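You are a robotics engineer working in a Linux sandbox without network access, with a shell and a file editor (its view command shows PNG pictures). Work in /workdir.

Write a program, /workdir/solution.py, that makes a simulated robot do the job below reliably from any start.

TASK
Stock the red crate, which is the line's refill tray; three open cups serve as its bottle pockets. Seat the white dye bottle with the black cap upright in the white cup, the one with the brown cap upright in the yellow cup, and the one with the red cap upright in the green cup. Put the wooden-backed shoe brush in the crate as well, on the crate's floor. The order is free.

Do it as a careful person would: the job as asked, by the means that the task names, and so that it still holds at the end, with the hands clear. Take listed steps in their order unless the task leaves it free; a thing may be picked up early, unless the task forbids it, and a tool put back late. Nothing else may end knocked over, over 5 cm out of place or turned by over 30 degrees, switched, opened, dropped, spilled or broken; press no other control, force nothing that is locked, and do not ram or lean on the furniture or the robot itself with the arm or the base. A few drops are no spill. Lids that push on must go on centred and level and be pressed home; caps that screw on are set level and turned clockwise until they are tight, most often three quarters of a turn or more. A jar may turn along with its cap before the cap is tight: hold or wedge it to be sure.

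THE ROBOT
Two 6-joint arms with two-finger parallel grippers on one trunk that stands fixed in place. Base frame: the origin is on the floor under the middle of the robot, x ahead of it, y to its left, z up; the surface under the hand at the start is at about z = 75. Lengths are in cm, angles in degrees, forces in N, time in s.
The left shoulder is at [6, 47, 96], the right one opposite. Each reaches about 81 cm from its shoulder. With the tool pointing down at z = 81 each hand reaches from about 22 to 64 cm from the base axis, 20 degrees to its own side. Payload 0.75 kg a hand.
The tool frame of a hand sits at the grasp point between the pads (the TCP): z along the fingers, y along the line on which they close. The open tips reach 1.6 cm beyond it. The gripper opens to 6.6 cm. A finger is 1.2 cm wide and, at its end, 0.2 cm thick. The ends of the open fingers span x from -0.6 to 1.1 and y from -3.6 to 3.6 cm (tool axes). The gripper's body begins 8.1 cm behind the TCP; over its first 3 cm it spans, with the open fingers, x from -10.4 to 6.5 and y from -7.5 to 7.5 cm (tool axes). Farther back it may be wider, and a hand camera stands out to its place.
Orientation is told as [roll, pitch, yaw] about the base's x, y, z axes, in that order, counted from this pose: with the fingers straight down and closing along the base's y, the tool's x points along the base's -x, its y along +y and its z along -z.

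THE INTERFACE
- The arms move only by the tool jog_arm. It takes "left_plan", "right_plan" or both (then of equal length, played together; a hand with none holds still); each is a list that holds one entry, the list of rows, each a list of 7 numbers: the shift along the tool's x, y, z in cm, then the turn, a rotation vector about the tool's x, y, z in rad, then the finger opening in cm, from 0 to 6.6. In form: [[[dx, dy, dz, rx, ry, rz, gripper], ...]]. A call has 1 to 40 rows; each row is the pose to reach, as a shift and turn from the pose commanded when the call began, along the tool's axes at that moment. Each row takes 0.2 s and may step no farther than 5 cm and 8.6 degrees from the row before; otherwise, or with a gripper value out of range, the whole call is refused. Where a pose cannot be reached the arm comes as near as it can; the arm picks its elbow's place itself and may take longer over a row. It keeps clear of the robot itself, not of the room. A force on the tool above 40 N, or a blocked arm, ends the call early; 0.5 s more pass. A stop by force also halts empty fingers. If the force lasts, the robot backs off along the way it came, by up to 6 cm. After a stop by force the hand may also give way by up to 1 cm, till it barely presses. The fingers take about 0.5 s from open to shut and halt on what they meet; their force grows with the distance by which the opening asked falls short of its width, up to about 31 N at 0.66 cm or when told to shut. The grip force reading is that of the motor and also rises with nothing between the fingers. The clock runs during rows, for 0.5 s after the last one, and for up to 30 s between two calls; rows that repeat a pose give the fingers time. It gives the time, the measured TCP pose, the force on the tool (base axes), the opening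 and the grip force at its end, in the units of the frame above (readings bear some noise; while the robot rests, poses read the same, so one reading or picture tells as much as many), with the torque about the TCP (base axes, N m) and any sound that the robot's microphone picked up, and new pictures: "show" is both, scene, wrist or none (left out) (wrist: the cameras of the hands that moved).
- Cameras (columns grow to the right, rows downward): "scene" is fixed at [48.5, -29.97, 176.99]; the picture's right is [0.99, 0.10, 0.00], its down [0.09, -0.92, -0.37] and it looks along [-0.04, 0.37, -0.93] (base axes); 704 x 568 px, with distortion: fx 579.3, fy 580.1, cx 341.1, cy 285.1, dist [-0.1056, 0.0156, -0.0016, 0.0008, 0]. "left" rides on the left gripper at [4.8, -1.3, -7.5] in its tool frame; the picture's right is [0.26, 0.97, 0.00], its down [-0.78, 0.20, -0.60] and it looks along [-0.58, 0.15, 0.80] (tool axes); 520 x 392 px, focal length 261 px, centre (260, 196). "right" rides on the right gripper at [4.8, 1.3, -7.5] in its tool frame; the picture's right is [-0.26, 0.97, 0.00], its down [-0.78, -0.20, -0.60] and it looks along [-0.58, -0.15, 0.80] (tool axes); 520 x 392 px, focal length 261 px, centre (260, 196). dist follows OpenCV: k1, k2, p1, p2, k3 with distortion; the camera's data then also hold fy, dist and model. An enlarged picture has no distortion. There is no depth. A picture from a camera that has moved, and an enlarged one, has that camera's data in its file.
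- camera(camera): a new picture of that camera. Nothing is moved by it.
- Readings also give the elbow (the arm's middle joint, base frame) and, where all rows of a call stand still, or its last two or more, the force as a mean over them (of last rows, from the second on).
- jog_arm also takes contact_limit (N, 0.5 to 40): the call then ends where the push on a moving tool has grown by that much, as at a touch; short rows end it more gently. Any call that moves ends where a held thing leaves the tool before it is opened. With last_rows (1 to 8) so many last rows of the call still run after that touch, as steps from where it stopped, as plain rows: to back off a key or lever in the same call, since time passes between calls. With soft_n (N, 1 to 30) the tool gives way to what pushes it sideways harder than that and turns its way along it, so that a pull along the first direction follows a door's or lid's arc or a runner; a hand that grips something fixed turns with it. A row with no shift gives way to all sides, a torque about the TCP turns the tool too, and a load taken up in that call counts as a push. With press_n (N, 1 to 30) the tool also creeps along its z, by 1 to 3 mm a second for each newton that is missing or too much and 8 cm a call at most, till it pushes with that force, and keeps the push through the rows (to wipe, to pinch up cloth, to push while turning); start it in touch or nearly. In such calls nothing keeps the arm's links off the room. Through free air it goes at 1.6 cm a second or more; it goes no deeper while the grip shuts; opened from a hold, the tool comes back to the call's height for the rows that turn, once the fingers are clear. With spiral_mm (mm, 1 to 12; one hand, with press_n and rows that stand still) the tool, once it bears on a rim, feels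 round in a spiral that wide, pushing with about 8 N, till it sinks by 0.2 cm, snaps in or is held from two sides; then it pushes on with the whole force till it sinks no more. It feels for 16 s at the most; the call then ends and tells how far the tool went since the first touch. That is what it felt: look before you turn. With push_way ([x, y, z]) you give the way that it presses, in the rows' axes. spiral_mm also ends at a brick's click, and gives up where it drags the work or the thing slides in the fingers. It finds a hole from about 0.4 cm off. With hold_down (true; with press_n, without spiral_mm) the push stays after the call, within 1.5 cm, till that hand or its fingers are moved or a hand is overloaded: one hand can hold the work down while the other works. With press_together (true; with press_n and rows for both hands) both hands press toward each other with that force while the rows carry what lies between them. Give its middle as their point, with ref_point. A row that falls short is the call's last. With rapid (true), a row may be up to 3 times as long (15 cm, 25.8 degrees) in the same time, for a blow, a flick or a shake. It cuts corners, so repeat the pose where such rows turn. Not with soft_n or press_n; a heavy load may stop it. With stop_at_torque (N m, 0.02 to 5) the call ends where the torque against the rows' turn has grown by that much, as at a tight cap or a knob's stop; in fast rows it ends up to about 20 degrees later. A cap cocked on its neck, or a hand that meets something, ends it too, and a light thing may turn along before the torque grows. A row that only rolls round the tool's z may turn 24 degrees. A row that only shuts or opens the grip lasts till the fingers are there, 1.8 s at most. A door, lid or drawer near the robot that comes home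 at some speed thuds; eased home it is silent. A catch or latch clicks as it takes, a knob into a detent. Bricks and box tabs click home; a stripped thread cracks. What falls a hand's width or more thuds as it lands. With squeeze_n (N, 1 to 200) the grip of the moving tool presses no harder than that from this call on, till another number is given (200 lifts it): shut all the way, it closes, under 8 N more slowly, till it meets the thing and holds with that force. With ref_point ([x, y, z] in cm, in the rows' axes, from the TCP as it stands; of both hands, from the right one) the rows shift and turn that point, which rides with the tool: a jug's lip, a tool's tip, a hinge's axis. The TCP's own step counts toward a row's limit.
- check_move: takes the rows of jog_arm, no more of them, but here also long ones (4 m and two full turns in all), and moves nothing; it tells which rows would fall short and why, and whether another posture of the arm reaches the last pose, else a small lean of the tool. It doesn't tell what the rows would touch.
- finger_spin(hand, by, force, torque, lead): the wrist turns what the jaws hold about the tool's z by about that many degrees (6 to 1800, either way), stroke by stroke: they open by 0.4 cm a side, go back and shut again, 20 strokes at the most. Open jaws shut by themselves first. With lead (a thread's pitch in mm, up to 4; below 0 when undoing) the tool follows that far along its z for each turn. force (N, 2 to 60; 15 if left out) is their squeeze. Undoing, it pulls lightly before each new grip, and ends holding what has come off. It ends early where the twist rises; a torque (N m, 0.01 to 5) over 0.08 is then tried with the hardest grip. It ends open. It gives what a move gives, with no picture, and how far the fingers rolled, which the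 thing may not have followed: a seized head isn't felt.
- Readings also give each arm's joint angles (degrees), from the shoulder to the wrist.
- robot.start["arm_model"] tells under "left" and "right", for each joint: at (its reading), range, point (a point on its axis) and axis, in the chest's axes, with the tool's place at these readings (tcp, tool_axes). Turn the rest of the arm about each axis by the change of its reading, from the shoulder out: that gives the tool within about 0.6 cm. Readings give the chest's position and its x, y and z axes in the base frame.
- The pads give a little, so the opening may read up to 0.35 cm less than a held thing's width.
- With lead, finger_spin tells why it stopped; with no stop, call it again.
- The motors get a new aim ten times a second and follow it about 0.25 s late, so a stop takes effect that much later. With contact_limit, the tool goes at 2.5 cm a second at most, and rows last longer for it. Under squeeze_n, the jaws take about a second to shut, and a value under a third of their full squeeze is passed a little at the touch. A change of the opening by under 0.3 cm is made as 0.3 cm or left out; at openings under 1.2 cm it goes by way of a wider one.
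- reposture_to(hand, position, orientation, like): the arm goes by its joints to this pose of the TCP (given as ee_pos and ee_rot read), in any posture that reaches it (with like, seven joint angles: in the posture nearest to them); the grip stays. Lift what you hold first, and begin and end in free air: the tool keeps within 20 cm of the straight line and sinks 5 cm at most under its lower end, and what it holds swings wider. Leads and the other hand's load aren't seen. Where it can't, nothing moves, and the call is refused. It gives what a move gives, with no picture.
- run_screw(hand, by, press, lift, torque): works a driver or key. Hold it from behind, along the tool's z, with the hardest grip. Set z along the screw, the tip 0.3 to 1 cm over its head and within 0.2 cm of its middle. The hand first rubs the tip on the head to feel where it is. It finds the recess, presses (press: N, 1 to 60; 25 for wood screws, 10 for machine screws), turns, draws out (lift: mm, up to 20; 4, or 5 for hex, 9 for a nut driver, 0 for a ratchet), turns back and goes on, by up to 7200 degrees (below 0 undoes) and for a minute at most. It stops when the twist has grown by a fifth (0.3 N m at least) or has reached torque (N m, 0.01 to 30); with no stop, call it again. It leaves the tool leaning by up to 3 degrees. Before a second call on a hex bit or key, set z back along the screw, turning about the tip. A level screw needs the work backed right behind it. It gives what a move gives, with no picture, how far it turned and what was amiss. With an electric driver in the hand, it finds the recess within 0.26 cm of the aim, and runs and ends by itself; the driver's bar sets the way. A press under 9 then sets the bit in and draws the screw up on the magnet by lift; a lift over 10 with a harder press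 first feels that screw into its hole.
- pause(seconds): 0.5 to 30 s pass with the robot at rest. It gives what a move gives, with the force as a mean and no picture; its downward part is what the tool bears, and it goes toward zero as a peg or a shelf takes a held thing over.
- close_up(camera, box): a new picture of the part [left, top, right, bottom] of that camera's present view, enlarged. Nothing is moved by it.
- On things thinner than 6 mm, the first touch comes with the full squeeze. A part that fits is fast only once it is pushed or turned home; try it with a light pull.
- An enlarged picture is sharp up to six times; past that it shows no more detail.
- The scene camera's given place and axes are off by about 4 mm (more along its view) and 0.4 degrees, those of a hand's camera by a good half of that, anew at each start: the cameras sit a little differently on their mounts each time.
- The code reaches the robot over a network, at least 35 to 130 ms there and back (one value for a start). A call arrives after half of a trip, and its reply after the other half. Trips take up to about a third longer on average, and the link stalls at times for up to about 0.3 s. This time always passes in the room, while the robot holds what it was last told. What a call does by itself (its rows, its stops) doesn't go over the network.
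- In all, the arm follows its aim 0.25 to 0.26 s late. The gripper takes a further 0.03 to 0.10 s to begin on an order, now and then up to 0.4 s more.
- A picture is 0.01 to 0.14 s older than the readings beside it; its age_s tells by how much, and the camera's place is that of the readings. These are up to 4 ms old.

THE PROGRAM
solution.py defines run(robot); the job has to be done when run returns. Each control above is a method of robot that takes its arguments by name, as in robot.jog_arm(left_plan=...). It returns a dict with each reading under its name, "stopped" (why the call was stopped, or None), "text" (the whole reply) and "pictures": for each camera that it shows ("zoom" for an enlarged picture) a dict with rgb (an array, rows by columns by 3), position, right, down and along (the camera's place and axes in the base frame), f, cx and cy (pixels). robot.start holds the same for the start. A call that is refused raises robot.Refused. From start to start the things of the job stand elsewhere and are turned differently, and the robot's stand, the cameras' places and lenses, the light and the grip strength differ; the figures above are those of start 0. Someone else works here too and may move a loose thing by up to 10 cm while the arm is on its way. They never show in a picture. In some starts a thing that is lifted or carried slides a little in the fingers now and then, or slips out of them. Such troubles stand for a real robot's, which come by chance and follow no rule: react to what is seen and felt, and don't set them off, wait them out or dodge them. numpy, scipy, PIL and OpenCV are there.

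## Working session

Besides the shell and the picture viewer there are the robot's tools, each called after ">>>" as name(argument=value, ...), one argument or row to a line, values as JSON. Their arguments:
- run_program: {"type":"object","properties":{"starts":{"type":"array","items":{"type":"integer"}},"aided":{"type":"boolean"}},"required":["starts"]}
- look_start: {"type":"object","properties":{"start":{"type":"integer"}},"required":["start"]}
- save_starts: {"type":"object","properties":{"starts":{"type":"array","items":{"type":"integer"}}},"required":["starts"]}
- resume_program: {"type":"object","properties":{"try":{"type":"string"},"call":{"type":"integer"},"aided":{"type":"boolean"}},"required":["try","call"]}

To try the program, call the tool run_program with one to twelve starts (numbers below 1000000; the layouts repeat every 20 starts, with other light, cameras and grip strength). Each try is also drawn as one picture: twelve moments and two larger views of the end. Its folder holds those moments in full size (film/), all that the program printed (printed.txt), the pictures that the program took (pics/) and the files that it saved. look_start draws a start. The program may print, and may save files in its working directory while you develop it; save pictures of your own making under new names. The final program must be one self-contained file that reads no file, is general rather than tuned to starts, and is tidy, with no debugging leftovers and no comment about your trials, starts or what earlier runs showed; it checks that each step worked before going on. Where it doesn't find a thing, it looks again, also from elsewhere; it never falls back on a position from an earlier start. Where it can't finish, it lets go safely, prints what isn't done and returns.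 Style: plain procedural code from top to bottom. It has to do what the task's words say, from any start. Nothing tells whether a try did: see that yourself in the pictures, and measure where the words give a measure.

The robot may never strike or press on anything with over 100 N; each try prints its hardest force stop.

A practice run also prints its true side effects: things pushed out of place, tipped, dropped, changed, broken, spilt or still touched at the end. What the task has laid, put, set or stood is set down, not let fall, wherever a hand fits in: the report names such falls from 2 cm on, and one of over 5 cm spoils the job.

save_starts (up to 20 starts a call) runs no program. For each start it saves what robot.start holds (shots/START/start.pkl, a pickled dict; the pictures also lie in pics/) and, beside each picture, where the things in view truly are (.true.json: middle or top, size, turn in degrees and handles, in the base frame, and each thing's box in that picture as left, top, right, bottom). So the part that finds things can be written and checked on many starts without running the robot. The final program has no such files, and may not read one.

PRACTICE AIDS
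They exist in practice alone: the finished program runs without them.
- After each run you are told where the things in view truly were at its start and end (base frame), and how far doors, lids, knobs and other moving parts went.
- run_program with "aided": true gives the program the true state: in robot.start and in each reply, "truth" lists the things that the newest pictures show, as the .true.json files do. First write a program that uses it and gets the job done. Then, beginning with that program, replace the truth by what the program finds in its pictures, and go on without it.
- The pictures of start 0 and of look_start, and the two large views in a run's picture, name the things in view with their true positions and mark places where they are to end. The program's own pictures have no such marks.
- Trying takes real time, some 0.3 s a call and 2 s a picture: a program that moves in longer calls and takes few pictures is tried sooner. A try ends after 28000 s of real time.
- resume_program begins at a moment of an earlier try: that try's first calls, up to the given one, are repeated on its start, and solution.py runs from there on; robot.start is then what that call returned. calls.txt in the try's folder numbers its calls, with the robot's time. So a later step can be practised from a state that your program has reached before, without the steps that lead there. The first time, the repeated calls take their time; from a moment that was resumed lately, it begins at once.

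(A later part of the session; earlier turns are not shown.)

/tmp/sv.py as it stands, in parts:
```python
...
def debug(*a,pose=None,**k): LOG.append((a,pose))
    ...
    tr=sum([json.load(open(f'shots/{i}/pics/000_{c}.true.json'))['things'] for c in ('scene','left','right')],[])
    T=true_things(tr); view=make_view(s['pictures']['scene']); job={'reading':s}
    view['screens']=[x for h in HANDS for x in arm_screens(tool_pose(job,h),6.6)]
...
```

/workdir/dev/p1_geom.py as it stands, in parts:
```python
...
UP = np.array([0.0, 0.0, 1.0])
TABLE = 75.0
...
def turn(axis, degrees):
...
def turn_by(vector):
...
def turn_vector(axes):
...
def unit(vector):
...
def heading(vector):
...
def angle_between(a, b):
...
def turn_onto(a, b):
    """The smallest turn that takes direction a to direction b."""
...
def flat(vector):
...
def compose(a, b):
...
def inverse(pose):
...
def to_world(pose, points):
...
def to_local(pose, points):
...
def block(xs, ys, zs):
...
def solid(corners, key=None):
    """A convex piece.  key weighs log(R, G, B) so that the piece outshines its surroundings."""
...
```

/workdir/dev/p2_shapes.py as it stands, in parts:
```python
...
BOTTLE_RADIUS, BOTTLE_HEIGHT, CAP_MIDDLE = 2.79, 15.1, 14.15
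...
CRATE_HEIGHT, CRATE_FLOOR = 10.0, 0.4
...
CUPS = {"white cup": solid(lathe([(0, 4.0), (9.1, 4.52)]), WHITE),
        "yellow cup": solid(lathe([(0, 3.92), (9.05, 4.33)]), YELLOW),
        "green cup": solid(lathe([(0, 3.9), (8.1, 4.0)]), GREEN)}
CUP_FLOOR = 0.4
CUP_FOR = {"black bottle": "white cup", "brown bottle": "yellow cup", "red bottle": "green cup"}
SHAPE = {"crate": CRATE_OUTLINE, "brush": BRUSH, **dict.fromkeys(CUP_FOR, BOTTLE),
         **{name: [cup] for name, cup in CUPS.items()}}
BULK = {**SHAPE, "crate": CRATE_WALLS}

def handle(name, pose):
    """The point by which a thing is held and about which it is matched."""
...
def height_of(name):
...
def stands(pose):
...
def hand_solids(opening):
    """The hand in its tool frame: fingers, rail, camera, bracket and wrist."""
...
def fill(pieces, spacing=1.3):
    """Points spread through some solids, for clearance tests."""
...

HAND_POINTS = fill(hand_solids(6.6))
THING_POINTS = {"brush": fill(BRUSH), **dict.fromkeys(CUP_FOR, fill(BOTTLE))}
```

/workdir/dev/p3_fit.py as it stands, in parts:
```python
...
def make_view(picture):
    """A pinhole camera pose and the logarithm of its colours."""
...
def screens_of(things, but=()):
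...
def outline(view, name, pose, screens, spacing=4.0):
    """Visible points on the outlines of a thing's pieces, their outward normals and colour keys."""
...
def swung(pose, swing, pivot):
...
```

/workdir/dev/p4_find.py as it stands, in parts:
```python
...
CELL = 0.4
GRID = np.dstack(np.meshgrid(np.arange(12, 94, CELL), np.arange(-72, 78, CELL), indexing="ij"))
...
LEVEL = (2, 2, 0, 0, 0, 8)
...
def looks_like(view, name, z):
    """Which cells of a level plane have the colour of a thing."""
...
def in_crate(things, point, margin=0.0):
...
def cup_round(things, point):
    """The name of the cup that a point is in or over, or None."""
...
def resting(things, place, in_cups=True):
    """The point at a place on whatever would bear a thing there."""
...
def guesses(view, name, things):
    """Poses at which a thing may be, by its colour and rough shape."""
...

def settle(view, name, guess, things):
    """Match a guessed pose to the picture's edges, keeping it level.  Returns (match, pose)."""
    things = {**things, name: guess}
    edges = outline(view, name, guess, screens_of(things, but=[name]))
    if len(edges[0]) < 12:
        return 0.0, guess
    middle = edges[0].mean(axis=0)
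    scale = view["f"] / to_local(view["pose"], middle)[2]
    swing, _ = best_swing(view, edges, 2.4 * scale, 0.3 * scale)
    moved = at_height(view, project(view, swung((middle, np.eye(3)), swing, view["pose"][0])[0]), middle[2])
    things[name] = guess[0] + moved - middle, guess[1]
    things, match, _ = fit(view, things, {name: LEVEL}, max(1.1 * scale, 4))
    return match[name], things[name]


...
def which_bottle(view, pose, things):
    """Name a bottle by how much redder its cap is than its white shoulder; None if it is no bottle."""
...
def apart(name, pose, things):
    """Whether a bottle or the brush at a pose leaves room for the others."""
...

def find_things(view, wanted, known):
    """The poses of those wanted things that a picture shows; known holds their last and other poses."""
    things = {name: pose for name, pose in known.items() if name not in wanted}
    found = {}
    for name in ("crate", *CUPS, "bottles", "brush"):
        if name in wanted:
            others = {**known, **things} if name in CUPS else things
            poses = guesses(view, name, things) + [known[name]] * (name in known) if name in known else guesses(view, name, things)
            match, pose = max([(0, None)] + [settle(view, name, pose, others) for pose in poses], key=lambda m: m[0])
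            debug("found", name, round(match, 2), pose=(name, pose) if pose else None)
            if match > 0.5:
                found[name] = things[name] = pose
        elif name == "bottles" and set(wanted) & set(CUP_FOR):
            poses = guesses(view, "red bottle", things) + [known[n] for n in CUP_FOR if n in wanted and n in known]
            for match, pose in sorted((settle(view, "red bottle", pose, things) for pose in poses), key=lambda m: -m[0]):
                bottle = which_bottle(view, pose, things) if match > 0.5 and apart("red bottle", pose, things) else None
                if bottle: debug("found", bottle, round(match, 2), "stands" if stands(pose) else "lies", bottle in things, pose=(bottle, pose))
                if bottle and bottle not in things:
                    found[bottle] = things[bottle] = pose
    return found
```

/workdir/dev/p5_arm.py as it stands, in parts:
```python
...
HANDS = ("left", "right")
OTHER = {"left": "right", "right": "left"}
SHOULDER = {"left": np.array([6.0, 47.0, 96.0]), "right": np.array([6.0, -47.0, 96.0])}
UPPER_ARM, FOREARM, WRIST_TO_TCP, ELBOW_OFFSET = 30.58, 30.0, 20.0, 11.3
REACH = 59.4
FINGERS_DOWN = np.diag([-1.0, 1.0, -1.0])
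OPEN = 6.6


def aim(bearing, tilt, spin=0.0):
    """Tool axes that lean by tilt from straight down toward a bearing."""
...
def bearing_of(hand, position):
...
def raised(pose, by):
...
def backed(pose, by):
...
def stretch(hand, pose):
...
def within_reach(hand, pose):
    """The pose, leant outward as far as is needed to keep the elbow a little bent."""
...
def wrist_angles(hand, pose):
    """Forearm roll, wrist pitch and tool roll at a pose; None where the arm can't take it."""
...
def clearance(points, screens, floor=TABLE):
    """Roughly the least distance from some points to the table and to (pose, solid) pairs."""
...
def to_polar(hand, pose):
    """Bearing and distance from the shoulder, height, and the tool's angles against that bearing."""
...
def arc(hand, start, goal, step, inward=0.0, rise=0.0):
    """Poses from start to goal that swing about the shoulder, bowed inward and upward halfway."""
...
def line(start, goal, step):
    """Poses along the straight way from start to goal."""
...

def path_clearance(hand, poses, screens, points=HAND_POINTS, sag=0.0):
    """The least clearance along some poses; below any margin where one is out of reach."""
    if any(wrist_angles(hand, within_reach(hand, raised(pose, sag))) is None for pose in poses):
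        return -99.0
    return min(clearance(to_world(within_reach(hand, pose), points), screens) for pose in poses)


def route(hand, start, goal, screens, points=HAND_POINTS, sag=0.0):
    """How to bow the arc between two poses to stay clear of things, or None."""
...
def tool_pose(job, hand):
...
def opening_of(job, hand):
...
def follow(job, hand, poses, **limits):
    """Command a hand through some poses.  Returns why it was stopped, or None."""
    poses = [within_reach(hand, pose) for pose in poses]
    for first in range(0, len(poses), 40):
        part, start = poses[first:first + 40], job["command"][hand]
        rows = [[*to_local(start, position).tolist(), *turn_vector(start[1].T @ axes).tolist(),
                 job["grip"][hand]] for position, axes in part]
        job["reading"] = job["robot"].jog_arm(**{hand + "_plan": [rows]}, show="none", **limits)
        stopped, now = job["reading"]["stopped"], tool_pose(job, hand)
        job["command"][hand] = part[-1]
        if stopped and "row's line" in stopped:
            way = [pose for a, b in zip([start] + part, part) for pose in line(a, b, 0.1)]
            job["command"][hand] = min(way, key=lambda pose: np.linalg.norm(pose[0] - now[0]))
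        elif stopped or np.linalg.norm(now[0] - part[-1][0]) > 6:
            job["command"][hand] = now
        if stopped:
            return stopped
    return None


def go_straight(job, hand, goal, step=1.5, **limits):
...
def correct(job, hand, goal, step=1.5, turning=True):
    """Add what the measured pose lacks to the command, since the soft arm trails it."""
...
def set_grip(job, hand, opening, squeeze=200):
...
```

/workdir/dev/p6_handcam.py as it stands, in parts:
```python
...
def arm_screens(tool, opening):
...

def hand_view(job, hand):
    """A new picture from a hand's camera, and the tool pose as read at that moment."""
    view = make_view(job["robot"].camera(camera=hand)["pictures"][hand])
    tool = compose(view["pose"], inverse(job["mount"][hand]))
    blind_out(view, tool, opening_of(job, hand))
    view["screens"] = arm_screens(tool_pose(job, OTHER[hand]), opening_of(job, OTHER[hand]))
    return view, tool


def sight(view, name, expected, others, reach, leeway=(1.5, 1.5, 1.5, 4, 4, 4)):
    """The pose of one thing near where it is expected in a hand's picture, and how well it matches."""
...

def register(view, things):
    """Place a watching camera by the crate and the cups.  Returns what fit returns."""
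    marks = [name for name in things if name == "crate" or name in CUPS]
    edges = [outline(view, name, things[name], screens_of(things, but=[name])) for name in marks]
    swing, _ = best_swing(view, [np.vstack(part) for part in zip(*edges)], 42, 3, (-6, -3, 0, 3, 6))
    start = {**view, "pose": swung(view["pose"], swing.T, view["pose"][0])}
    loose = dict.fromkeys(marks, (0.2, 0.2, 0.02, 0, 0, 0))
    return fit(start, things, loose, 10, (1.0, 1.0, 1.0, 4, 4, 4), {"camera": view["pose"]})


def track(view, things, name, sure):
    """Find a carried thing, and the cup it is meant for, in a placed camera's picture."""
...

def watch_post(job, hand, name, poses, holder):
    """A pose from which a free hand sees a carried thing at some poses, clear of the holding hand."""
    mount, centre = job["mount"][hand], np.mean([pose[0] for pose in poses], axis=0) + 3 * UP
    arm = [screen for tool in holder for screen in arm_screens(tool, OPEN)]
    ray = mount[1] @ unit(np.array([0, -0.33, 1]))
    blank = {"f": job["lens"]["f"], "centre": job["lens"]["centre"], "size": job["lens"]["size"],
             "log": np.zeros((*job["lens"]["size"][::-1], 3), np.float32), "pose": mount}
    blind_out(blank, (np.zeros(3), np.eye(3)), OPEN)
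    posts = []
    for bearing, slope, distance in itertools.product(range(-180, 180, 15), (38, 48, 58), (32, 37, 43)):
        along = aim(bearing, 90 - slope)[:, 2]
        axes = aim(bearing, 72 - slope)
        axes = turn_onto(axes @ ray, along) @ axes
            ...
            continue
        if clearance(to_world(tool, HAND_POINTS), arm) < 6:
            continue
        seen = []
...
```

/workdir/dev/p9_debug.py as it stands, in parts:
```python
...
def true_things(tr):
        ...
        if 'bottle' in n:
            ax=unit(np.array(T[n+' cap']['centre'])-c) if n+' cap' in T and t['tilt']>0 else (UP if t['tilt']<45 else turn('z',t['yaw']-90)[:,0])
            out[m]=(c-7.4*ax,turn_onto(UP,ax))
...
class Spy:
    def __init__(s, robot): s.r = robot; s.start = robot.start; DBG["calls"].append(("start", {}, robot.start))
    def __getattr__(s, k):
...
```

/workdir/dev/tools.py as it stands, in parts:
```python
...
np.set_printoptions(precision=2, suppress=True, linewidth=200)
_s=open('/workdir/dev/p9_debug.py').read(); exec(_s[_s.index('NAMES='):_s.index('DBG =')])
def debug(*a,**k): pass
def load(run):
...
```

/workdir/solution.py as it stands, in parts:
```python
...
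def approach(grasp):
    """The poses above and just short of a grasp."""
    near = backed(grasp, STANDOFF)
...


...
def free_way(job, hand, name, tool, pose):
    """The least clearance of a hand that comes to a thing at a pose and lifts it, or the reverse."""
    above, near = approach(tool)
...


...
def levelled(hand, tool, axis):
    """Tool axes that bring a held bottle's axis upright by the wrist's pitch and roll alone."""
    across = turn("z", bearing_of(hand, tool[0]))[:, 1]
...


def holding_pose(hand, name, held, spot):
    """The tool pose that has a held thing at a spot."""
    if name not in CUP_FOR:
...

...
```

View /workdir/my/v.png

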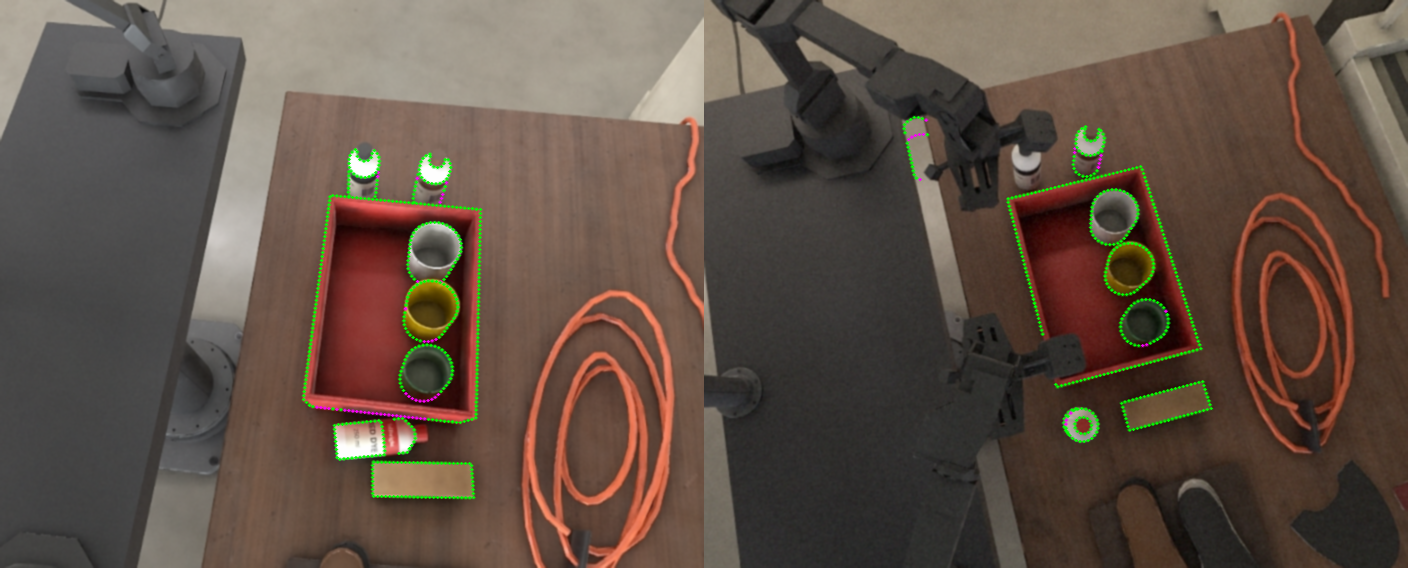

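```bash
cd /workdir && python3 - <<'EOF'
import re
s=open('dev/p4_find.py').read()
a=s.index('def find_things')
s=s[:a]+'''def table_top(view):
    """The outline of the table, and for each cell how far the table is bare round it."""
    bare = cv2.morphologyEx(looks_like(view, "table", TABLE).astype(np.uint8), cv2.MORPH_CLOSE, np.ones((2, 2)))
    wide = cv2.morphologyEx(bare, cv2.MORPH_OPEN, np.ones((9, 9)))
    corners = GRID[wide > 0] if wide.any() else GRID.reshape(-1, 2)
    room = cv2.distanceTransform(np.pad(bare, 1), cv2.DIST_L2, 5)[1:-1, 1:-1] * CELL
    return cv2.convexHull(corners.astype(np.float32)), room


def find_bottles(view, poses, things, leeway):
    """The best pose for each bottle that is not among the things yet, from some guesses."""
    found, edge = {}, table_top(view)[0]
    for match, pose in sorted((settle(view, "red bottle", pose, things, leeway) for pose in poses), key=lambda m: -m[0]):
        others = {**things, **found}
        middle = to_world(pose, BOTTLE_HEIGHT / 2 * UP)
        if match > 0.55 and cv2.pointPolygonTest(edge, middle[:2].tolist(), False) > 0 and apart("red bottle", pose, others):
            name = which_bottle(view, pose, others)
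            if name and name not in others:
                debug("found", name, round(match, 2), "stands" if stands(pose) else "lies", pose=(name, pose))
                found[name] = pose
    return found


def find_things(view, wanted, known):
    """The poses of those wanted things that a picture shows; known holds where things were last."""
    things = {name: pose for name, pose in known.items() if name not in wanted or name not in LOOSE}
    found = {}
    for name in ("crate", *CUPS, "brush"):
        if name == "brush" and set(wanted) & set(CUP_FOR):
            poses = guesses(view, "red bottle", things) + [known[n] for n in CUP_FOR if n in wanted and n in known]
            found.update(find_bottles(view, poses, things, LEVEL))
            things.update(found)
        if name in wanted:
            poses = guesses(view, name, things) + ([known[name]] if name in known else [])
            others = {**known, **things} if name in CUPS else things
            match, pose = max([(0, None)] + [settle(view, name, pose, others, LEVEL) for pose in poses], key=lambda m: m[0])
            debug("found", name, round(match, 2), pose=(name, pose) if pose else None)
            if match > 0.5:
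                found[name] = things[name] = pose
    return found
'''
s=s.replace('''def settle(view, name, guess, things):
    """Match a guessed pose to the picture's edges, keeping it level.  Returns (match, pose)."""''','''def settle(view, name, guess, things, leeway):
    """Match a guessed pose to the picture's edges.  Returns (match, pose)."""''').replace('{name: LEVEL}, max(1.1','{name: leeway}, max(1.1')
open('dev/p4_find.py','w').write(s)
s=open('dev/p2_shapes.py').read()
s=s.replace('BULK = {**SHAPE','LOOSE = ("brush", *CUP_FOR)\nBULK = {**SHAPE')
s=s.replace('''HAND_POINTS = fill(hand_solids(6.6))
''','''OPEN, AJAR = 6.6, 4.6
HAND_POINTS = {opening: fill(hand_solids(opening)) for opening in (OPEN, AJAR, 0.0)}
''')
open('dev/p2_shapes.py','w').write(s)
s=open('dev/p5_arm.py').read()
s=s.replace('OPEN = 6.6\n','').replace('points=HAND_POINTS,','points,')
s=s.replace('''        job["reading"] = job["robot"].jog_arm(**{hand + "_plan": [rows]}, show="none", **limits)
''','''        try:
            job["reading"] = job["robot"].jog_arm(**{hand + "_plan": [rows]}, show="none", **limits)
        except job["robot"].Refused as refusal:
            return f"refused: {refusal}"
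''')
open('dev/p5_arm.py','w').write(s)
s=open('dev/p6_handcam.py').read()
s=s.replace('''def watch_post(job, hand, name, poses, holder):
    """A pose from which a free hand sees a carried thing at some poses, clear of the holding hand."""''','''def watch_posts(job, hand, name, poses, holder):
    """Poses from which a free hand sees a carried thing, best first; holder lists the other hand's."""''').replace('to_world(tool, HAND_POINTS)','to_world(tool, HAND_POINTS[OPEN])')
s=s.replace('''def hand_view(job, hand):''','''def limb_screens(job, hand):
    """Generous solids round a whole arm, as it stands."""
    tool = tool_pose(job, hand)
    joints = [SHOULDER[hand], np.array(job["reading"][hand + "_elbow"]), backed(tool, WRIST_TO_TCP)[0]]
    cube, base = block((-6, 6), (-6, 6), (-6, 6)), (np.zeros(3), np.eye(3))
    limbs = [(base, solid(np.vstack([a + cube, b + cube]))) for a, b in zip(joints, joints[1:])]
    return limbs + [(tool, solid((piece["corners"][:, None] + cube / 5).reshape(-1, 3))) for piece in hand_solids(OPEN)]


def scene_view(job):
    view = make_view(job["robot"].camera(camera="scene")["pictures"]["scene"])
    view["screens"] = limb_screens(job, "left") + limb_screens(job, "right")
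    return view


def hand_view(job, hand):''')
open('dev/p6_handcam.py','w').write(s)
s=open('dev/p9_debug.py').read()
s=s.replace("s.start = robot.start;","s.start = robot.start; s.Refused = robot.Refused;")
s=s.replace("turn('z',t['yaw']-90)[:,0])","turn('z',t['yaw']+90)[:,0])")
open('dev/p9_debug.py','w').write(s)
EOF
cat > dev/p7_flow.py <<'EOF'


# ---------------------------------------------------------------- choosing grasps and places

CAP_AHEAD, BRUSH_GRIP = 0.95, 3.6
# For each hold: the opening on the way in, the squeeze, and the openings that a sound grip reads.
# A hinge hold is so light that a fallen bottle swings upright about its cap as it is lifted.
HOLDS = {"cap": (OPEN, 200, (2.47, 2.95)), "hinge": (AJAR, 8, (2.47, 3.0)),
         "body": (OPEN, 200, (5.1, 5.8)), "back": (OPEN, 200, (4.7, 5.7))}
SAG, STANDOFF = 3.0, 7.0
TRAVEL_HEIGHT, CARRY_HEIGHT = TABLE + 24, TABLE + CRATE_HEIGHT + 3.5


def parking(hand):
    position = SHOULDER[hand] + turn("z", 25 if hand == "left" else -25) @ [20.0, 0, 14]
    return position, aim(bearing_of(hand, position), 10)


def approach(tool):
    """The poses above and just short of a grasp."""
    near = backed(tool, STANDOFF)
    return raised(near, max(TRAVEL_HEIGHT - near[0][2], 2)), near


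def lifted(tool, pose, name, hold):
    """The tool pose that has a thing just above the crate's rim."""
    if hold == "hinge":
        return raised(tool, CARRY_HEIGHT + CAP_MIDDLE - handle(name, pose)[2])
    return raised(tool, CARRY_HEIGHT - to_world(pose, THING_POINTS[name])[:, 2].min())


def free_way(things, hand, name, hold, tool, pose):
    """The least clearance of a hand that comes to a thing at a pose and lifts it, or the reverse."""
    top = raised(lifted(tool, pose, name, hold), SAG)
    if stretch(hand, top if hold == "cap" else tool) > REACH + 0.5:
        return -99.0
    screens, points = screens_of(things, but=[name]), HAND_POINTS[HOLDS[hold][0]]
    gap = path_clearance(hand, [tool], screens, points)
    if gap < 0:
        return gap
    above, near = approach(tool)
    return path_clearance(hand, line(above, near, 4) + line(near, tool, 2.5) + line(tool, top, 4), screens, points)


def grasps(name, pose, holds):
    """Ways to grip a thing, as (cost, hand, hold, tool pose), the cheapest first."""
    options = []
    for hand in HANDS:
        bearing, down = bearing_of(hand, pose[0]), heading(pose[1].T @ -UP)
        if "cap" in holds:
            for swerve, tilt in itertools.product((0, -25, 25, -50, 50), range(30, 70, 5)):
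                tool = backed((handle(name, pose), aim(bearing + swerve, tilt)), CAP_AHEAD)
                options.append((tilt / 10 + abs(swerve) / 12, hand, "cap", tool))
        for hold, height, ahead in (("hinge", CAP_MIDDLE, CAP_AHEAD), ("body", 7.0, 0.3)):
            for roll, slope, spin in itertools.product(range(-36, 37, 12), range(10, 171, 10), (0, 180)):
                tool = compose(pose, backed((height * UP, aim(down + roll, slope, spin)), ahead))
                tilt = angle_between(tool[1][:, 2], -UP)
                if hold in holds and tilt < 55 and (slope <= 110 if hold == "hinge" else abs(slope - 90) <= 40):
                    options.append((abs(roll) / 15 + tilt / 40, hand, hold, tool))
        if "back" in holds:
            for end, tilt, lean, shift in itertools.product(
                    (0, 180), (0, 6, 12, 18, 27, 36), (0, -12, 12), (0, 2, 3.5, 5, 6.5, -2, -3.5, -5, -6.5)):
                tool = compose(pose, (turn("z", end) @ [-shift, 0, BRUSH_GRIP], aim(end, tilt) @ turn("x", lean)))
                options.append((shift ** 2 / 35 + tilt ** 2 / 700 + abs(lean) / 10, hand, "back", tool))
    ranked = []
    for cost, hand, hold, tool in options:
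        angles = wrist_angles(hand, within_reach(hand, tool)) if stretch(hand, tool) < REACH + 0.5 else None
        if angles is not None:
            crossing = max(abs(bearing_of(hand, tool[0])) - 45, 0)
            ranked.append((cost + crossing / 4 + abs(angles[2]) / 150, hand, hold, tool))
    return sorted(ranked, key=lambda option: option[0])


def hangs_ahead(name, held):
    """Whether a bottle is held by its cap from a slant, so that it may face any way when upright."""
    return name in CUP_FOR and held[1][0, 2] < -0.35 and held[1][2, 2] < -0.3 and abs(held[0][2]) > 4


def holding_pose(hand, name, held, spot):
    """The tool pose that has a held thing at a spot."""
    if not (stands(spot) and hangs_ahead(name, held)):
        return compose(spot, inverse(held))
    axis = held[1][:, 2]
    axes = aim(bearing_of(hand, spot[0]), angle_between(axis, -UP), -heading(-axis))
    return spot[0] - axes @ held[0], axes


def goal_spots(things, name):
    """The poses in which a thing may end."""
    if name in CUP_FOR:
        seat = raised(things[CUP_FOR[name]], CUP_FLOOR)
        return [seat] if apart(name, seat, {n: things[n] for n in things if n != name}) else []
    screens = screens_of(things, but=[name])
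    spots = [compose(things["crate"], (np.array([along, across, CRATE_FLOOR]), turn("z", skew)))
             for along, across, skew in itertools.product(np.arange(-8, 8.1), np.arange(-8, 8.1), (-10, 0, 10))]
    spots = [spot for spot in spots if clearance(to_world(spot, THING_POINTS[name]), screens, floor=0) > 1.2]
    return spots + [(position, axes @ turn("z", 180)) for position, axes in spots]


def direct_plans(things, name, count):
    """Up to count plans that put a thing in its place or, for a fallen bottle, stand it up."""
    pose, plans = things[name], []
    hold = "back" if name == "brush" else "cap" if stands(pose) else "hinge"
    spots, screens = goal_spots(things, name), screens_of(things, but=[name])
    for cost, hand, _, tool in grasps(name, pose, [hold]):
        gap = free_way(things, hand, name, hold, tool, pose)
        if gap < (1.0 if hold == "cap" else 0.4):
            continue
        plan = {"name": name, "hand": hand, "hold": hold, "tool": tool, "cost": cost - min(gap, 1.5)}
        held, ends = compose(inverse(tool), pose), []
        for spot in spots if hold != "hinge" else ():
            end = holding_pose(hand, name, held, spot)
            if stretch(hand, end) < REACH + 0.5 and wrist_angles(hand, within_reach(hand, end)) is not None:
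                strain = max(stretch(hand, end) - 55, 0) ** 2 / 25
                ends.append((strain - min(clearance(to_world(end, HAND_POINTS[OPEN]), screens), 2), spot, end))
        for cost, spot, end in sorted(ends, key=lambda option: option[0])[:3]:
            if free_way(things, hand, name, hold, end, spot) > (1.0 if hold == "cap" else 0.0):
                plans.append({**plan, "cost": plan["cost"] + cost, "spot": spot, "final": True})
                break
        if hold == "hinge":
            plans.append({**plan, "spot": None, "final": False})
        if len(plans) >= count:
            break
    return plans


def spare_spots(job, hand, name, hold, held, pose):
    """Bare places where a thing, held at a pose, could be set down for the time being."""
    things, screens = job["things"], screens_of(job["things"], but=[name])
    lying = hold == "body"
    axes = turn_onto(pose[1][:, 2], flat(pose[1][:, 2]) if lying else UP) @ pose[1]
    middle = axes[:, 2] * BOTTLE_HEIGHT / 2 - BOTTLE_RADIUS * UP if lying else np.zeros(3)
    places = GRID[::6, ::6].reshape(-1, 2)
    costs = (np.abs(np.linalg.norm(places - SHOULDER[hand][:2], axis=1) - 45) / 8
             + np.linalg.norm(places - handle(name, pose)[:2], axis=1) / 10)
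    options = []
    for cost, place in sorted(zip(costs, map(tuple, places)))[:350]:
        for angle in (0, -30, 30, -60, 60, -100, 100):
            about = turn("z", angle)
            spot = resting(things, np.array(place)) - about @ middle, about @ axes
            points = to_world(spot, THING_POINTS[name])
            cells = np.clip((points[:, :2] - GRID[0, 0]) / CELL, 0, np.array(GRID.shape[:2]) - 1).astype(int)
            inside = in_crate(things, spot[0])
            room = 3.0 if inside and not lying else job["room"][tuple(cells.T)].min()
            room = min(room, clearance(points, screens, floor=0)) if room > 1.5 else room
            if room > 1.5:
                options.append((cost + abs(angle) / 60 + inside - min(room, 6) / 2, spot))
    for _, spot in sorted(options, key=lambda option: option[0])[:150]:
        if free_way(things, hand, name, "body" if lying else "back" if name == "brush" else "cap",
                    holding_pose(hand, name, held, spot), spot) > 1.0:
            yield spot


def handy_spot(job, hand, name, hold, held, pose):
    """A spare spot from which the job can go on, or None."""
    spots = itertools.islice(spare_spots(job, hand, name, hold, held, pose), 0, 40, 3)
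    return next((spot for spot in spots if direct_plans({**job["things"], name: spot}, name, 1)), None)


def relay_plans(job, name):
    """Plans that only shift a thing to where it is easier to take."""
    pose, plans = job["things"][name], []
    hold = "back" if name == "brush" else "cap" if stands(pose) else "body"
    free = (option for option in grasps(name, pose, [hold])
            if free_way(job["things"], option[1], name, hold, option[3], pose) > 0.3)
    for cost, hand, _, tool in itertools.islice(free, 3):
        spot = handy_spot(job, hand, name, hold, compose(inverse(tool), pose), pose)
        if spot:
            plans.append({"name": name, "hand": hand, "hold": hold, "tool": tool, "cost": cost,
                          "spot": spot, "final": False})
    return plans


def choose_plan(job, todo):
    """The next move.  Each miss with a thing makes another way, and then another thing, go first."""
    things = job["things"]
    for name in sorted(todo, key=lambda name: job["misses"][name] // 3):
        if {name, "crate", CUP_FOR.get(name, "crate")} <= set(things):
            plans = direct_plans(things, name, 10) or relay_plans(job, name)
            if plans:
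                return sorted(plans, key=lambda plan: plan["cost"])[job["misses"][name] // 2 * 3 % len(plans)]
            debug("no plan", name, things[name][0], things[name][1][:, 2])
    return None


# ---------------------------------------------------------------- taking and putting

def travel(job, hand, goal, name=None, held=None):
    """Swing a hand, with what it holds, to a pose above the things.  Returns whether it got there."""
    screens = screens_of(job["things"], but=[name]) + arm_screens(tool_pose(job, OTHER[hand]), OPEN)
    points = np.vstack([HAND_POINTS[OPEN], to_world(held, THING_POINTS[name])]) if name else HAND_POINTS[OPEN]
    bow = route(hand, tool_pose(job, hand), goal, screens, points, SAG - 1 if name else 0)
    debug("travel", hand, goal[0], bow)
    if bow is None:
        return False
    if name in CUP_FOR:
        goal = raised(goal, 1.5)
    return follow(job, hand, arc(hand, job["command"][hand], goal, 2.2 if name else 3.5, *bow)) is None


def park(job, hand):
    """Take an empty hand back along its fingers, up, and out of the scene camera's way."""
    now = tool_pose(job, hand)
    if now[0][2] < TRAVEL_HEIGHT - 1:
        above, near = approach(raised((now[0], job["command"][hand][1]), 1.5))
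        follow(job, hand, line(job["command"][hand], near, 1.5) + line(near, above, 3))
    job["grip"][hand] = OPEN
    for _ in range(3):
        if np.linalg.norm(tool_pose(job, hand)[0] - parking(hand)[0]) < 4 or travel(job, hand, parking(hand)):
            break
        position, axes = job["command"][hand]
        go_straight(job, hand, (position + 5 * UP + 3 * unit(flat(SHOULDER[hand] - position)), axes), 2.5)


def undisturbed(job):
    """Whether all that the scene camera can see past the arms is still where it was."""
    view, things = scene_view(job), job["things"]
    for name, pose in things.items():
        if len(outline(view, name, pose, screens_of(things, but=[name]))[0]) > 25:
            match, seen = settle(view, name, pose, things, LEVEL)
            if match < 0.3 or np.linalg.norm(seen[0] - pose[0]) > 2:
                debug("DISTURBED", name, round(match, 2), seen[0] - pose[0])
                return False
    return True


def steer(job, plan):
    """Bring the hand to a plan's grasp by its own camera.  Returns the thing's pose in the tool frame."""
    name, hand, tool = plan["name"], plan["hand"], plan["tool"]
    others = {n: pose for n, pose in job["things"].items() if n != name}
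    pose = job["things"][name]
    grasp = compose(inverse(pose), tool)
    above, near = approach(tool)
    if plan["hold"] == "cap":
        dip = turn("y", np.clip(angle_between(tool[1][:, 2], -UP) - 35, 0, 12))
        above, near = ((position, axes @ dip) for position, axes in (above, near))
    job["grip"][hand] = HOLDS[plan["hold"]][0]
    if not travel(job, hand, above) or not (job["misses"][name] % 3 == 2 or undisturbed(job)):
        return None
    if go_straight(job, hand, near, 2.5):
        return None
    for look, back in enumerate((3.0, 0.2, 0, 0, 0, 0, 0, 0)):
        view, now = hand_view(job, hand)
        pose, match = sight(view, name, pose, others, 60 if look == 0 else 24)
        goal = compose(pose, grasp)
        error = to_local(now, goal[0])
        debug("take", name, back, "match", round(match, 2), "error", error, pose=(name, pose), view=view)
        if match < 0.4 or np.linalg.norm(goal[0] - tool[0]) > 4:
            return None
        if look > 1 and np.all(np.abs(error) < np.array([0.22, 0.3, 0.28]) + 0.08 * max(look - 4, 0)):
            return compose(inverse(now), pose)
        if plan["hold"] == "cap":
            goal = goal[0], tool[1]
        if correct(job, hand, backed(goal, back), turning=look == 0 or (look == 1 and plan["hold"] != "cap")):
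            return None
    return None


def grips(job, hand):
    """Whether the shut fingers still have something between them."""
    return job["grip"][hand] == 0 and opening_of(job, hand) > 1.8


def take(job, plan):
    """Grip a thing and lift it clear of the crate.  Returns its pose in the tool frame, or None."""
    name, hand, hold = plan["name"], plan["hand"], plan["hold"]
    opening, squeeze, (narrowest, widest) = HOLDS[hold]
    held = steer(job, plan)
    if held is None:
        return None
    job["set down"].discard(name)
    width = set_grip(job, hand, 0.0, squeeze)
    debug("width", width)
    if not narrowest < width < widest:
        set_grip(job, hand, opening)
        return None
    now = tool_pose(job, hand)
    rise = lifted(plan["tool"], job["things"][name], name, hold)[0][2] - plan["tool"][0][2]
    top = raised((now[0], job["command"][hand][1]), rise + (1.5 if hold == "back" else SAG))
    go_straight(job, hand, top, 0.9 if hold == "hinge" else 1.5)
    if hold == "hinge" and grips(job, hand):
        set_grip(job, hand, 0.0)
    if not grips(job, hand):
        return None
    view, now = hand_view(job, hand)
    poses = [compose(now, held)]
    if hold == "hinge":
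        axis, pivot = poses[0][1][:, 2], handle(name, poses[0])
        upright = UP - (UP @ now[1][:, 1]) * now[1][:, 1]
        swing = turn_vector(turn_onto(axis, upright))
        poses = [swung(poses[0], turn_by(swing * share), pivot) for share in (0.85, 1.0, 0.7, 0.55, 0.35, 0.0)]
    pose, match = max((sight(view, name, pose, {}, 20) for pose in poses), key=lambda seen: seen[1])
    debug("lifted", name, "match", round(match, 2), "w", opening_of(job, hand), "slid", to_local(now, handle(name, pose)) - handle(name, held), "tilt", round(angle_between(pose[1][:, 2], UP)), pose=(name, pose), view=view)
    return compose(inverse(now), pose if match > 0.4 else poses[0])


def levelled(hand, tool, axis):
    """Tool axes that bring a held bottle's axis upright by the wrist's pitch and roll alone."""
    across = turn("z", bearing_of(hand, tool[0]))[:, 1]
    wanted = turn_vector(turn_onto(axis, UP))
    pitch, roll, _ = np.linalg.lstsq(np.c_[across, tool[1][:, 2], axis], wanted, rcond=0.05)[0]
    return turn_by(pitch * across) @ turn_by(roll * tool[1][:, 2]) @ tool[1]


def post_watcher(job, plan):
    """Bring the free hand's camera to look at a plan's spot.  Returns the camera's true pose, or None."""
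    name, hand, tool, spot = plan["name"], plan["hand"], plan["tool"], plan["spot"]
    down = holding_pose(hand, name, compose(inverse(tool), job["things"][name]), spot)
    poses = [raised(spot, height) for height in (12, 3)]
    holder = [raised(down, 12), raised(down, 3), tool, approach(tool)[0]]
    for post in watch_posts(job, OTHER[hand], name, poses, holder)[:40:8]:
        if travel(job, OTHER[hand], post):
            things, match, view = register(hand_view(job, OTHER[hand])[0], job["things"])
            debug("register", {n: round(m, 2) for n, m in match.items()}, view=view, things=things)
            if sum(match.values()) > 2.0:
                job["things"] = things
                return view["pose"]
    return None


def put(job, plan, held, camera):
    """Carry the held thing to its place and lower it there under the other hand's eye."""
    name, hand, spot, things = plan["name"], plan["hand"], plan["spot"], job["things"]
    over = lifted(holding_pose(hand, name, held, spot), spot, name, plan["hold"])
    if not travel(job, hand, raised(over, 1), name, held):
        return False
    mouth = height_of(CUP_FOR[name]) - CUP_FLOOR if name in CUP_FOR else CRATE_HEIGHT - CRATE_FLOOR
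    wanted = np.inf
    for look in range(14):
        view, now = hand_view(job, OTHER[hand])[0], tool_pose(job, hand)
        expected = compose(now, held)
        seen, match = track({**view, "pose": camera}, {**things, name: expected}, name, sure=wanted < mouth)
        pose = seen[name] if match[name] > 0.4 else expected
        held = compose(inverse(now), pose)
        target = raised(seen[CUP_FOR[name]], CUP_FLOOR) if name in CUP_FOR else spot
        error = target[0] - pose[0]
        height, offset = -error[2], np.linalg.norm(flat(error))
        axes = levelled(hand, now, pose[1][:, 2]) if name in CUP_FOR else target[1] @ pose[1].T @ now[1]
        askew = np.degrees(np.linalg.norm(turn_vector(axes @ now[1].T)))
        debug("put", name, [round(m, 2) for n, m in match.items()], "error", error, "askew", round(askew, 1), "w", opening_of(job, hand), pose=(name, pose), view={**view, "pose": camera}, things=seen, target=target)
        if not grips(job, hand) or (look == 0 and match.get(CUP_FOR.get(name), 1) < 0.25):
            return False
        if height < 0.35 or (wanted < 0 and height < 1.0):
            set_grip(job, hand, OPEN)
            return True
        if height < mouth - 0.7:
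            wanted = 2.0 if height > 3 and name not in CUP_FOR else -0.7
        elif wanted < mouth:
            wanted = mouth + 3.0
        elif look > 0 and height < mouth + 3 and offset < 0.3 + 0.02 * look and askew < 3 + 0.3 * look:
            wanted = mouth - 2.0
        else:
            wanted = max(min(height - 1.0, mouth + 2.2), mouth + 0.9)
        if wanted < mouth:
            axes = now[1]
        position = now[0] + error + wanted * UP + (axes @ now[1].T - np.eye(3)) @ (now[0] - pose[0])
        if correct(job, hand, (position, axes), 1.0):
            return False
    return False


def set_down(job, hand, name, held, spot):
    """Set the held thing down on a bare spot, going by the arm's readings."""
    now, tool = tool_pose(job, hand), holding_pose(hand, name, held, spot)
    rise = lifted(now, compose(now, held), name, "body")[0][2] - now[0][2]
    if rise > 1 and go_straight(job, hand, raised(job["command"][hand], rise + 1)):
        return False
    if not travel(job, hand, raised(lifted(tool, spot, name, "body"), 1), name, held):
        return False
    for height in (5.0, 1.5, -0.8):
        if not grips(job, hand) or correct(job, hand, raised(tool, height), 1.0, turning=height > 1):
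            return False
        debug("set down", name, height, tool_pose(job, hand)[0] - tool[0])
    set_grip(job, hand, AJAR if opening_of(job, hand) < 4 else OPEN)
    return True


def let_go(job, plan, held):
    """Leave a thing that is still in the hand on the first spot that will take it."""
    name, hand, hold = plan["name"], plan["hand"], plan["hold"]
    pose = compose(tool_pose(job, hand), held)
    spots = [] if plan["final"] else [plan["spot"] or handy_spot(job, hand, name, hold, held, pose)]
    spots += [job["things"][name]] if hold != "hinge" else []
    for spot in itertools.chain(spots, itertools.islice(spare_spots(job, hand, name, hold, held, pose), 0, 30, 6)):
        debug("let go", name, spot and spot[0])
        if not grips(job, hand) or (spot and set_down(job, hand, name, held, spot)):
            return
    lowest = to_world(compose(tool_pose(job, hand), held), THING_POINTS[name])[:, 2].min()
    go_straight(job, hand, raised(job["command"][hand], TABLE - lowest - 1), 0.5, contact_limit=20)


def carry_out(job, plan):
    """Make one move.  The hand ends empty and open; the next survey tells what came of it."""
    name, hand = plan["name"], plan["hand"]
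    debug("plan", name, plan["hold"], round(plan["cost"], 2), hand, to_polar(hand, plan["tool"]), plan["spot"] and (plan["spot"][0], round(heading(plan["spot"][1][:, 0]))))
    camera = post_watcher(job, plan) if plan["final"] else None
    held = take(job, plan) if camera or not plan["final"] else None
    if held and plan["final"] and put(job, plan, held, camera):
        job["set down"].add(name)
    elif held and grips(job, hand):
        let_go(job, plan, held)
    if job["grip"][hand] == 0:
        set_grip(job, hand, HOLDS[plan["hold"]][0])
    job["misses"][name] += 1
    park(job, hand)
    park(job, OTHER[hand])


# ---------------------------------------------------------------- the job

def survey(job):
    """Find all things anew: in the scene picture, and where it doesn't show one, with the hands."""
    known, found = job["things"], {}
    for _ in range(2):
        view = scene_view(job)
        found.update(find_things(view, [name for name in SHAPE if name not in found], {**known, **found}))
        if len(found) == len(SHAPE):
            break
    job["room"] = table_top(view)[1]
    job["things"] = {**known, **found}
    for hand, bearing in (("left", -35), ("left", 0), ("right", 35), ("right", 0)):
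        missing = [name for name in SHAPE if name not in found and (name in LOOSE or name not in known)]
        if missing:
            debug("MISSING", missing)
            park(job, OTHER[hand])
            if travel(job, hand, (SHOULDER[hand] + turn("z", bearing) @ [33.0, 0, 14], aim(bearing, 0))):
                view = hand_view(job, hand)[0]
                if "crate" in job["things"]:
                    _, match, placed = register(view, job["things"])
                    view = placed if match["crate"] > 0.5 else view
                found.update(find_things(view, missing, job["things"]))
                job["things"].update(found)
    job["things"] = {name: pose for name, pose in job["things"].items() if name in found or name not in LOOSE}
    for hand in HANDS:
        park(job, hand)


def in_place(job, name):
    """Whether a thing was set down by the hand and is now seen where it belongs."""
    things = job["things"]
    if name not in things or name not in job["set down"]:
        return False
    pose = things[name]
    if name in CUP_FOR:
        return stands(pose) and cup_round(things, pose[0]) == CUP_FOR[name]
    return pose[0][2] < TABLE + 1.5 and all(in_crate(things, to_world(pose, [end, 0, 0])) for end in (-7, 7))


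def run(robot):
    job = {"robot": robot, "reading": robot.start, "grip": dict.fromkeys(HANDS, OPEN), "things": {},
           "set down": set(), "misses": dict.fromkeys(LOOSE, 0)}
    views = {hand: make_view(robot.start["pictures"][hand]) for hand in HANDS}
    job["command"] = {hand: tool_pose(job, hand) for hand in HANDS}
    job["mount"] = {hand: compose(inverse(tool_pose(job, hand)), views[hand]["pose"]) for hand in HANDS}
    job["lens"] = views["left"]
    for hand in HANDS:
        park(job, hand)
    moves, stalls = 0, 0
    while True:
        survey(job)
        todo = [name for name in LOOSE if not in_place(job, name)]
        if not todo or moves == 24 or stalls == 2:
            break
        plan = choose_plan(job, todo)
        if plan:
            carry_out(job, plan)
        moves, stalls = moves + 1, 0 if plan else stalls + 1
    for name in todo:
        print(f"Not done: the {name} is not in the {CUP_FOR.get(name, 'crate')}"
              + ("." if name in job["things"] else " and can't be found."))
    if not todo:
        print("Done: the three bottles stand in their cups and the brush lies in the crate.")
EOF
cat > /tmp/pl.py <<'EOF'
exec(open('dev/env.py').read()); import time
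for i in map(int,sys.argv[1:]):
    tr=sum([json.load(open(f'shots/{i}/pics/000_{c}.true.json'))['things'] for c in ('scene','left','right')],[])
    T=true_things(tr)
    if len(T)<8: print(i,'missing',[n for n in SHAPE if n not in T]); continue
    out=[]
    for n in LOOSE:
        t=time.time(); P=sorted(direct_plans(T,n,10),key=lambda p:p['cost'])
        if not P: out.append(f'{n} NONE'); continue
        p=P[0]; pol=to_polar(p['hand'],p['tool'])
        out.append(f"{n[:3]} {p['hand'][0]} c{p['cost']:.1f} n{len(P)} t{pol[3]:.0f}/{pol[4]:.0f} "+(f"sh{np.linalg.norm(flat(p['tool'][0]-T[n][0])):.1f} {to_local(T['crate'],p['spot'][0])[:2]} " if n=='brush' else '')+f"{time.time()-t:.1f}s")
        T[n]=p['spot']
    print(i,' | '.join(out))
EOF
python3 /tmp/pl.py 0 1 2 3 6 7 8 9 11 13 16 19; python3 /tmp/sv.py | tail -20 | cut -c1-170
```

```text
0 bru r c-2.0 n10 t0/0 sh3.5 [ 8. -5.] 1.1s | bla l c-0.5 n10 t-30/0 0.2s | bro l c1.0 n10 t-45/0 0.3s | red r c1.0 n10 t-45/0 0.3s
1 bru r c-2.5 n10 t0/0 sh3.5 [ 8. -5.] 1.2s | bla l c-0.5 n10 t-30/0 0.2s | bro l c-0.5 n10 t-30/0 0.2s | red r c1.0 n10 t-35/0 0.2s
2 bru r c-2.5 n10 t0/0 sh3.5 [ 8. -5.] 1.1s | bla l c-0.5 n10 t-30/0 0.2s | bro l c-0.5 n10 t-30/0 0.2s | red r c1.0 n10 t-35/0 0.2s
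3 bru r c-2.9 n10 t0/0 sh0.0 [ 6. -5.] 1.9s | bla l c-0.5 n10 t-30/0 0.2s | bro l c-0.5 n10 t-30/0 0.2s | red r c-0.5 n10 t-30/0 0.2s
6 bru r c-2.0 n10 t0/0 sh3.5 [ 8. -5.] 1.1s | bla l c-0.5 n10 t-30/0 0.2s | bro l c1.0 n10 t-45/0 0.3s | red r c1.0 n10 t-45/0 0.3s
7 bru r c-3.1 n10 t0/0 sh0.0 [ 6. -5.] 2.9s | bla l c0.0 n10 t-35/0 0.2s | bro l c2.3 n3 t-55/0 0.3s | red r c-0.5 n10 t-30/0 0.2s
8 bru r c-3.1 n10 t0/0 sh0.0 [ 6. -5.] 3.3s | bla l c-0.5 n10 t-30/0 0.2s | bro l c1.1 n10 t-45/0 0.3s | red r c-0.5 n10 t-30/0 0.2s
9 bru r c-1.4 n10 t-5/-4 sh3.5 [ 8. -5.] 1.2s | bla l c-0.5 n10 t-30/0 0.2s | bro l c-0.5 n10 t-30/0 0.2s | red r c2.5 n10 t-40/0 0.2s
11 bru r c-2.6 n10 t0/0 sh3.5 [ 8. -5.] 1.3s | bla l c-0.5 n10 t-30/0 0.2s | bro l c0.0 n10 t-35/0 0.2s | red r c0.0 n10 t-35/0 0.2s
13 bru r c-0.1 n9 t-5/-4 sh5.0 [ 8. -6.] 2.8s | bla l c-0.5 n10 t-30/0 0.2s | bro l c-0.5 n10 t-30/0 0.2s | red r c2.3 n10 t-50/0 0.4s
16 bru r c-0.3 n10 t-5/-3 sh5.0 [ 8. -6.] 1.3s | bla l c-0.5 n10 t-30/0 0.2s | bro l c0.0 n10 t-35/0 0.2s | red r c1.5 n9 t-50/0 0.3s
19 bru r c-2.6 n10 t0/0 sh3.5 [ 8. -5.] 1.3s | bla l c-0.5 n10 t-30/0 0.2s | bro l c0.0 n10 t-35/0 0.2s | red r c0.0 n10 t-35/0 0.2s
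0 cra:0.89/0.5 whiC:0.88/0.6 yelC:0.93/0.5 greC:0.78/0.4 red:0.98/0.2 bla:0.91/0.6 bro:0.89/0.7 bru:1.00/0.4  1.4s
1 cra:0.85/0.6 whiC:0.95/0.8 yelC:0.94/0.6 greC:0.80/0.8 red:0.99/0.7 bru:1.00/0.6 MISSING ['black bottle', 'brown bottle'] 1.3s
2 cra:0.72/0.2 whiC:0.98/0.7 yelC:0.95/0.6 greC:0.74/0.6 red:1.00/0.5 bla:0.88/0.9 bro:0.87/0.9 bru:1.00/0.5  1.3s
3 cra:0.93/0.4 whiC:0.98/0.4 yelC:1.00/0.5 greC:0.82/0.3 red:1.00/0.4 bla:0.97/0.4 bro:0.96/0.4 bru:1.00/0.4  1.4s
4 cra:0.90/0.4 whiC:0.89/0.2 yelC:0.91/0.3 greC:0.76/0.1 red:0.94/0.2 bro:0.79/0.2 bru:1.00/0.2 MISSING ['black bottle'] 1.3s
5 cra:0.94/0.8 whiC:1.00/0.8 yelC:0.98/0.9 greC:1.00/0.9 red:1.00/0.8 bru:0.84/0.9 MISSING ['black bottle', 'brown bottle'] 1.3s
6 cra:0.97/0.3 whiC:1.00/0.3 yelC:0.95/0.4 greC:0.97/0.3 bla:1.00/0.3 red:1.00/0.4 bro:1.00/0.3 bru:0.81/0.5  1.3s
7 cra:0.83/0.3 whiC:0.98/0.3 yelC:0.77/0.3 greC:0.79/0.2 red:1.00/0.2 bla:0.97/0.3 bro:0.86/0.3 bru:1.00/0.3  1.4s
8 cra:0.87/1.5 whiC:1.00/1.4 yelC:1.00/1.4 greC:0.69/1.2 red:1.00/1.1 bla:0.91/1.4 bro:0.85/1.5 bru:1.00/1.3  1.4s
9 cra:0.87/0.8 whiC:0.95/0.6 yelC:0.93/0.7 greC:0.66/0.6 red:0.96/0.7 bro:0.91/0.6 bla:0.91/0.6 bru:1.00/0.7  1.2s
10 cra:0.90/0.5 whiC:1.00/0.5 yelC:0.97/0.6 greC:1.00/0.4 bro:1.00/0.6 bla:0.97/0.6 red:0.96/0.3 bru:1.00/0.4  1.3s
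11 cra:0.90/0.5 whiC:0.95/0.6 yelC:0.85/0.5 greC:0.85/0.5 red:1.00/0.1 bro:0.88/0.8 bla:0.87/0.7 bru:1.00/0.3  1.3s
12 cra:0.89/0.5 whiC:1.00/0.5 yelC:0.99/0.5 greC:0.85/0.3 bro:0.95/0.6 bla:0.93/0.6 red:0.92/0.1 bru:1.00/0.2  1.3s
13 cra:0.88/0.4 whiC:0.93/0.3 yelC:0.88/0.3 greC:0.78/0.3 red:0.98/0.3 bro:0.91/0.3 bla:0.90/0.3 bru:1.00/0.3  1.3s
14 cra:0.94/0.7 whiC:0.95/0.8 yelC:0.97/0.7 greC:0.93/0.7 red:1.00/0.6 bla:0.98/0.8 bro:0.89/0.8 bru:1.00/0.7  1.4s
15 cra:0.91/0.8 whiC:1.00/1.0 yelC:1.00/0.8 greC:0.75/0.9 red:0.98/0.9 bro:0.94/1.0 bla:0.90/1.0 bru:1.00/0.8  1.3s
16 cra:0.97/0.9 whiC:0.98/0.9 yelC:1.00/0.9 greC:0.97/0.7 red:1.00/0.7 bro:0.95/0.9 bla:0.91/1.0 bru:1.00/0.7  1.3s
17 cra:0.86/0.3 whiC:0.87/0.4 yelC:1.00/0.4 greC:0.83/0.5 red:0.97/0.5 bla:0.79/0.4 bro:0.75/0.4 bru:1.00/0.5  1.3s
18 cra:0.95/0.6 whiC:1.00/0.7 yelC:1.00/0.7 greC:1.00/0.8 red:1.00/0.8 bro:0.96/0.6 bru:1.00/0.8 MISSING ['black bottle'] 1.3s
19 cra:0.95/0.7 whiC:1.00/0.9 yelC:0.99/0.6 greC:0.94/0.7 red:0.94/0.6 bro:0.87/1.0 bru:1.00/0.5 MISSING ['black bottle'] 1.3s
```

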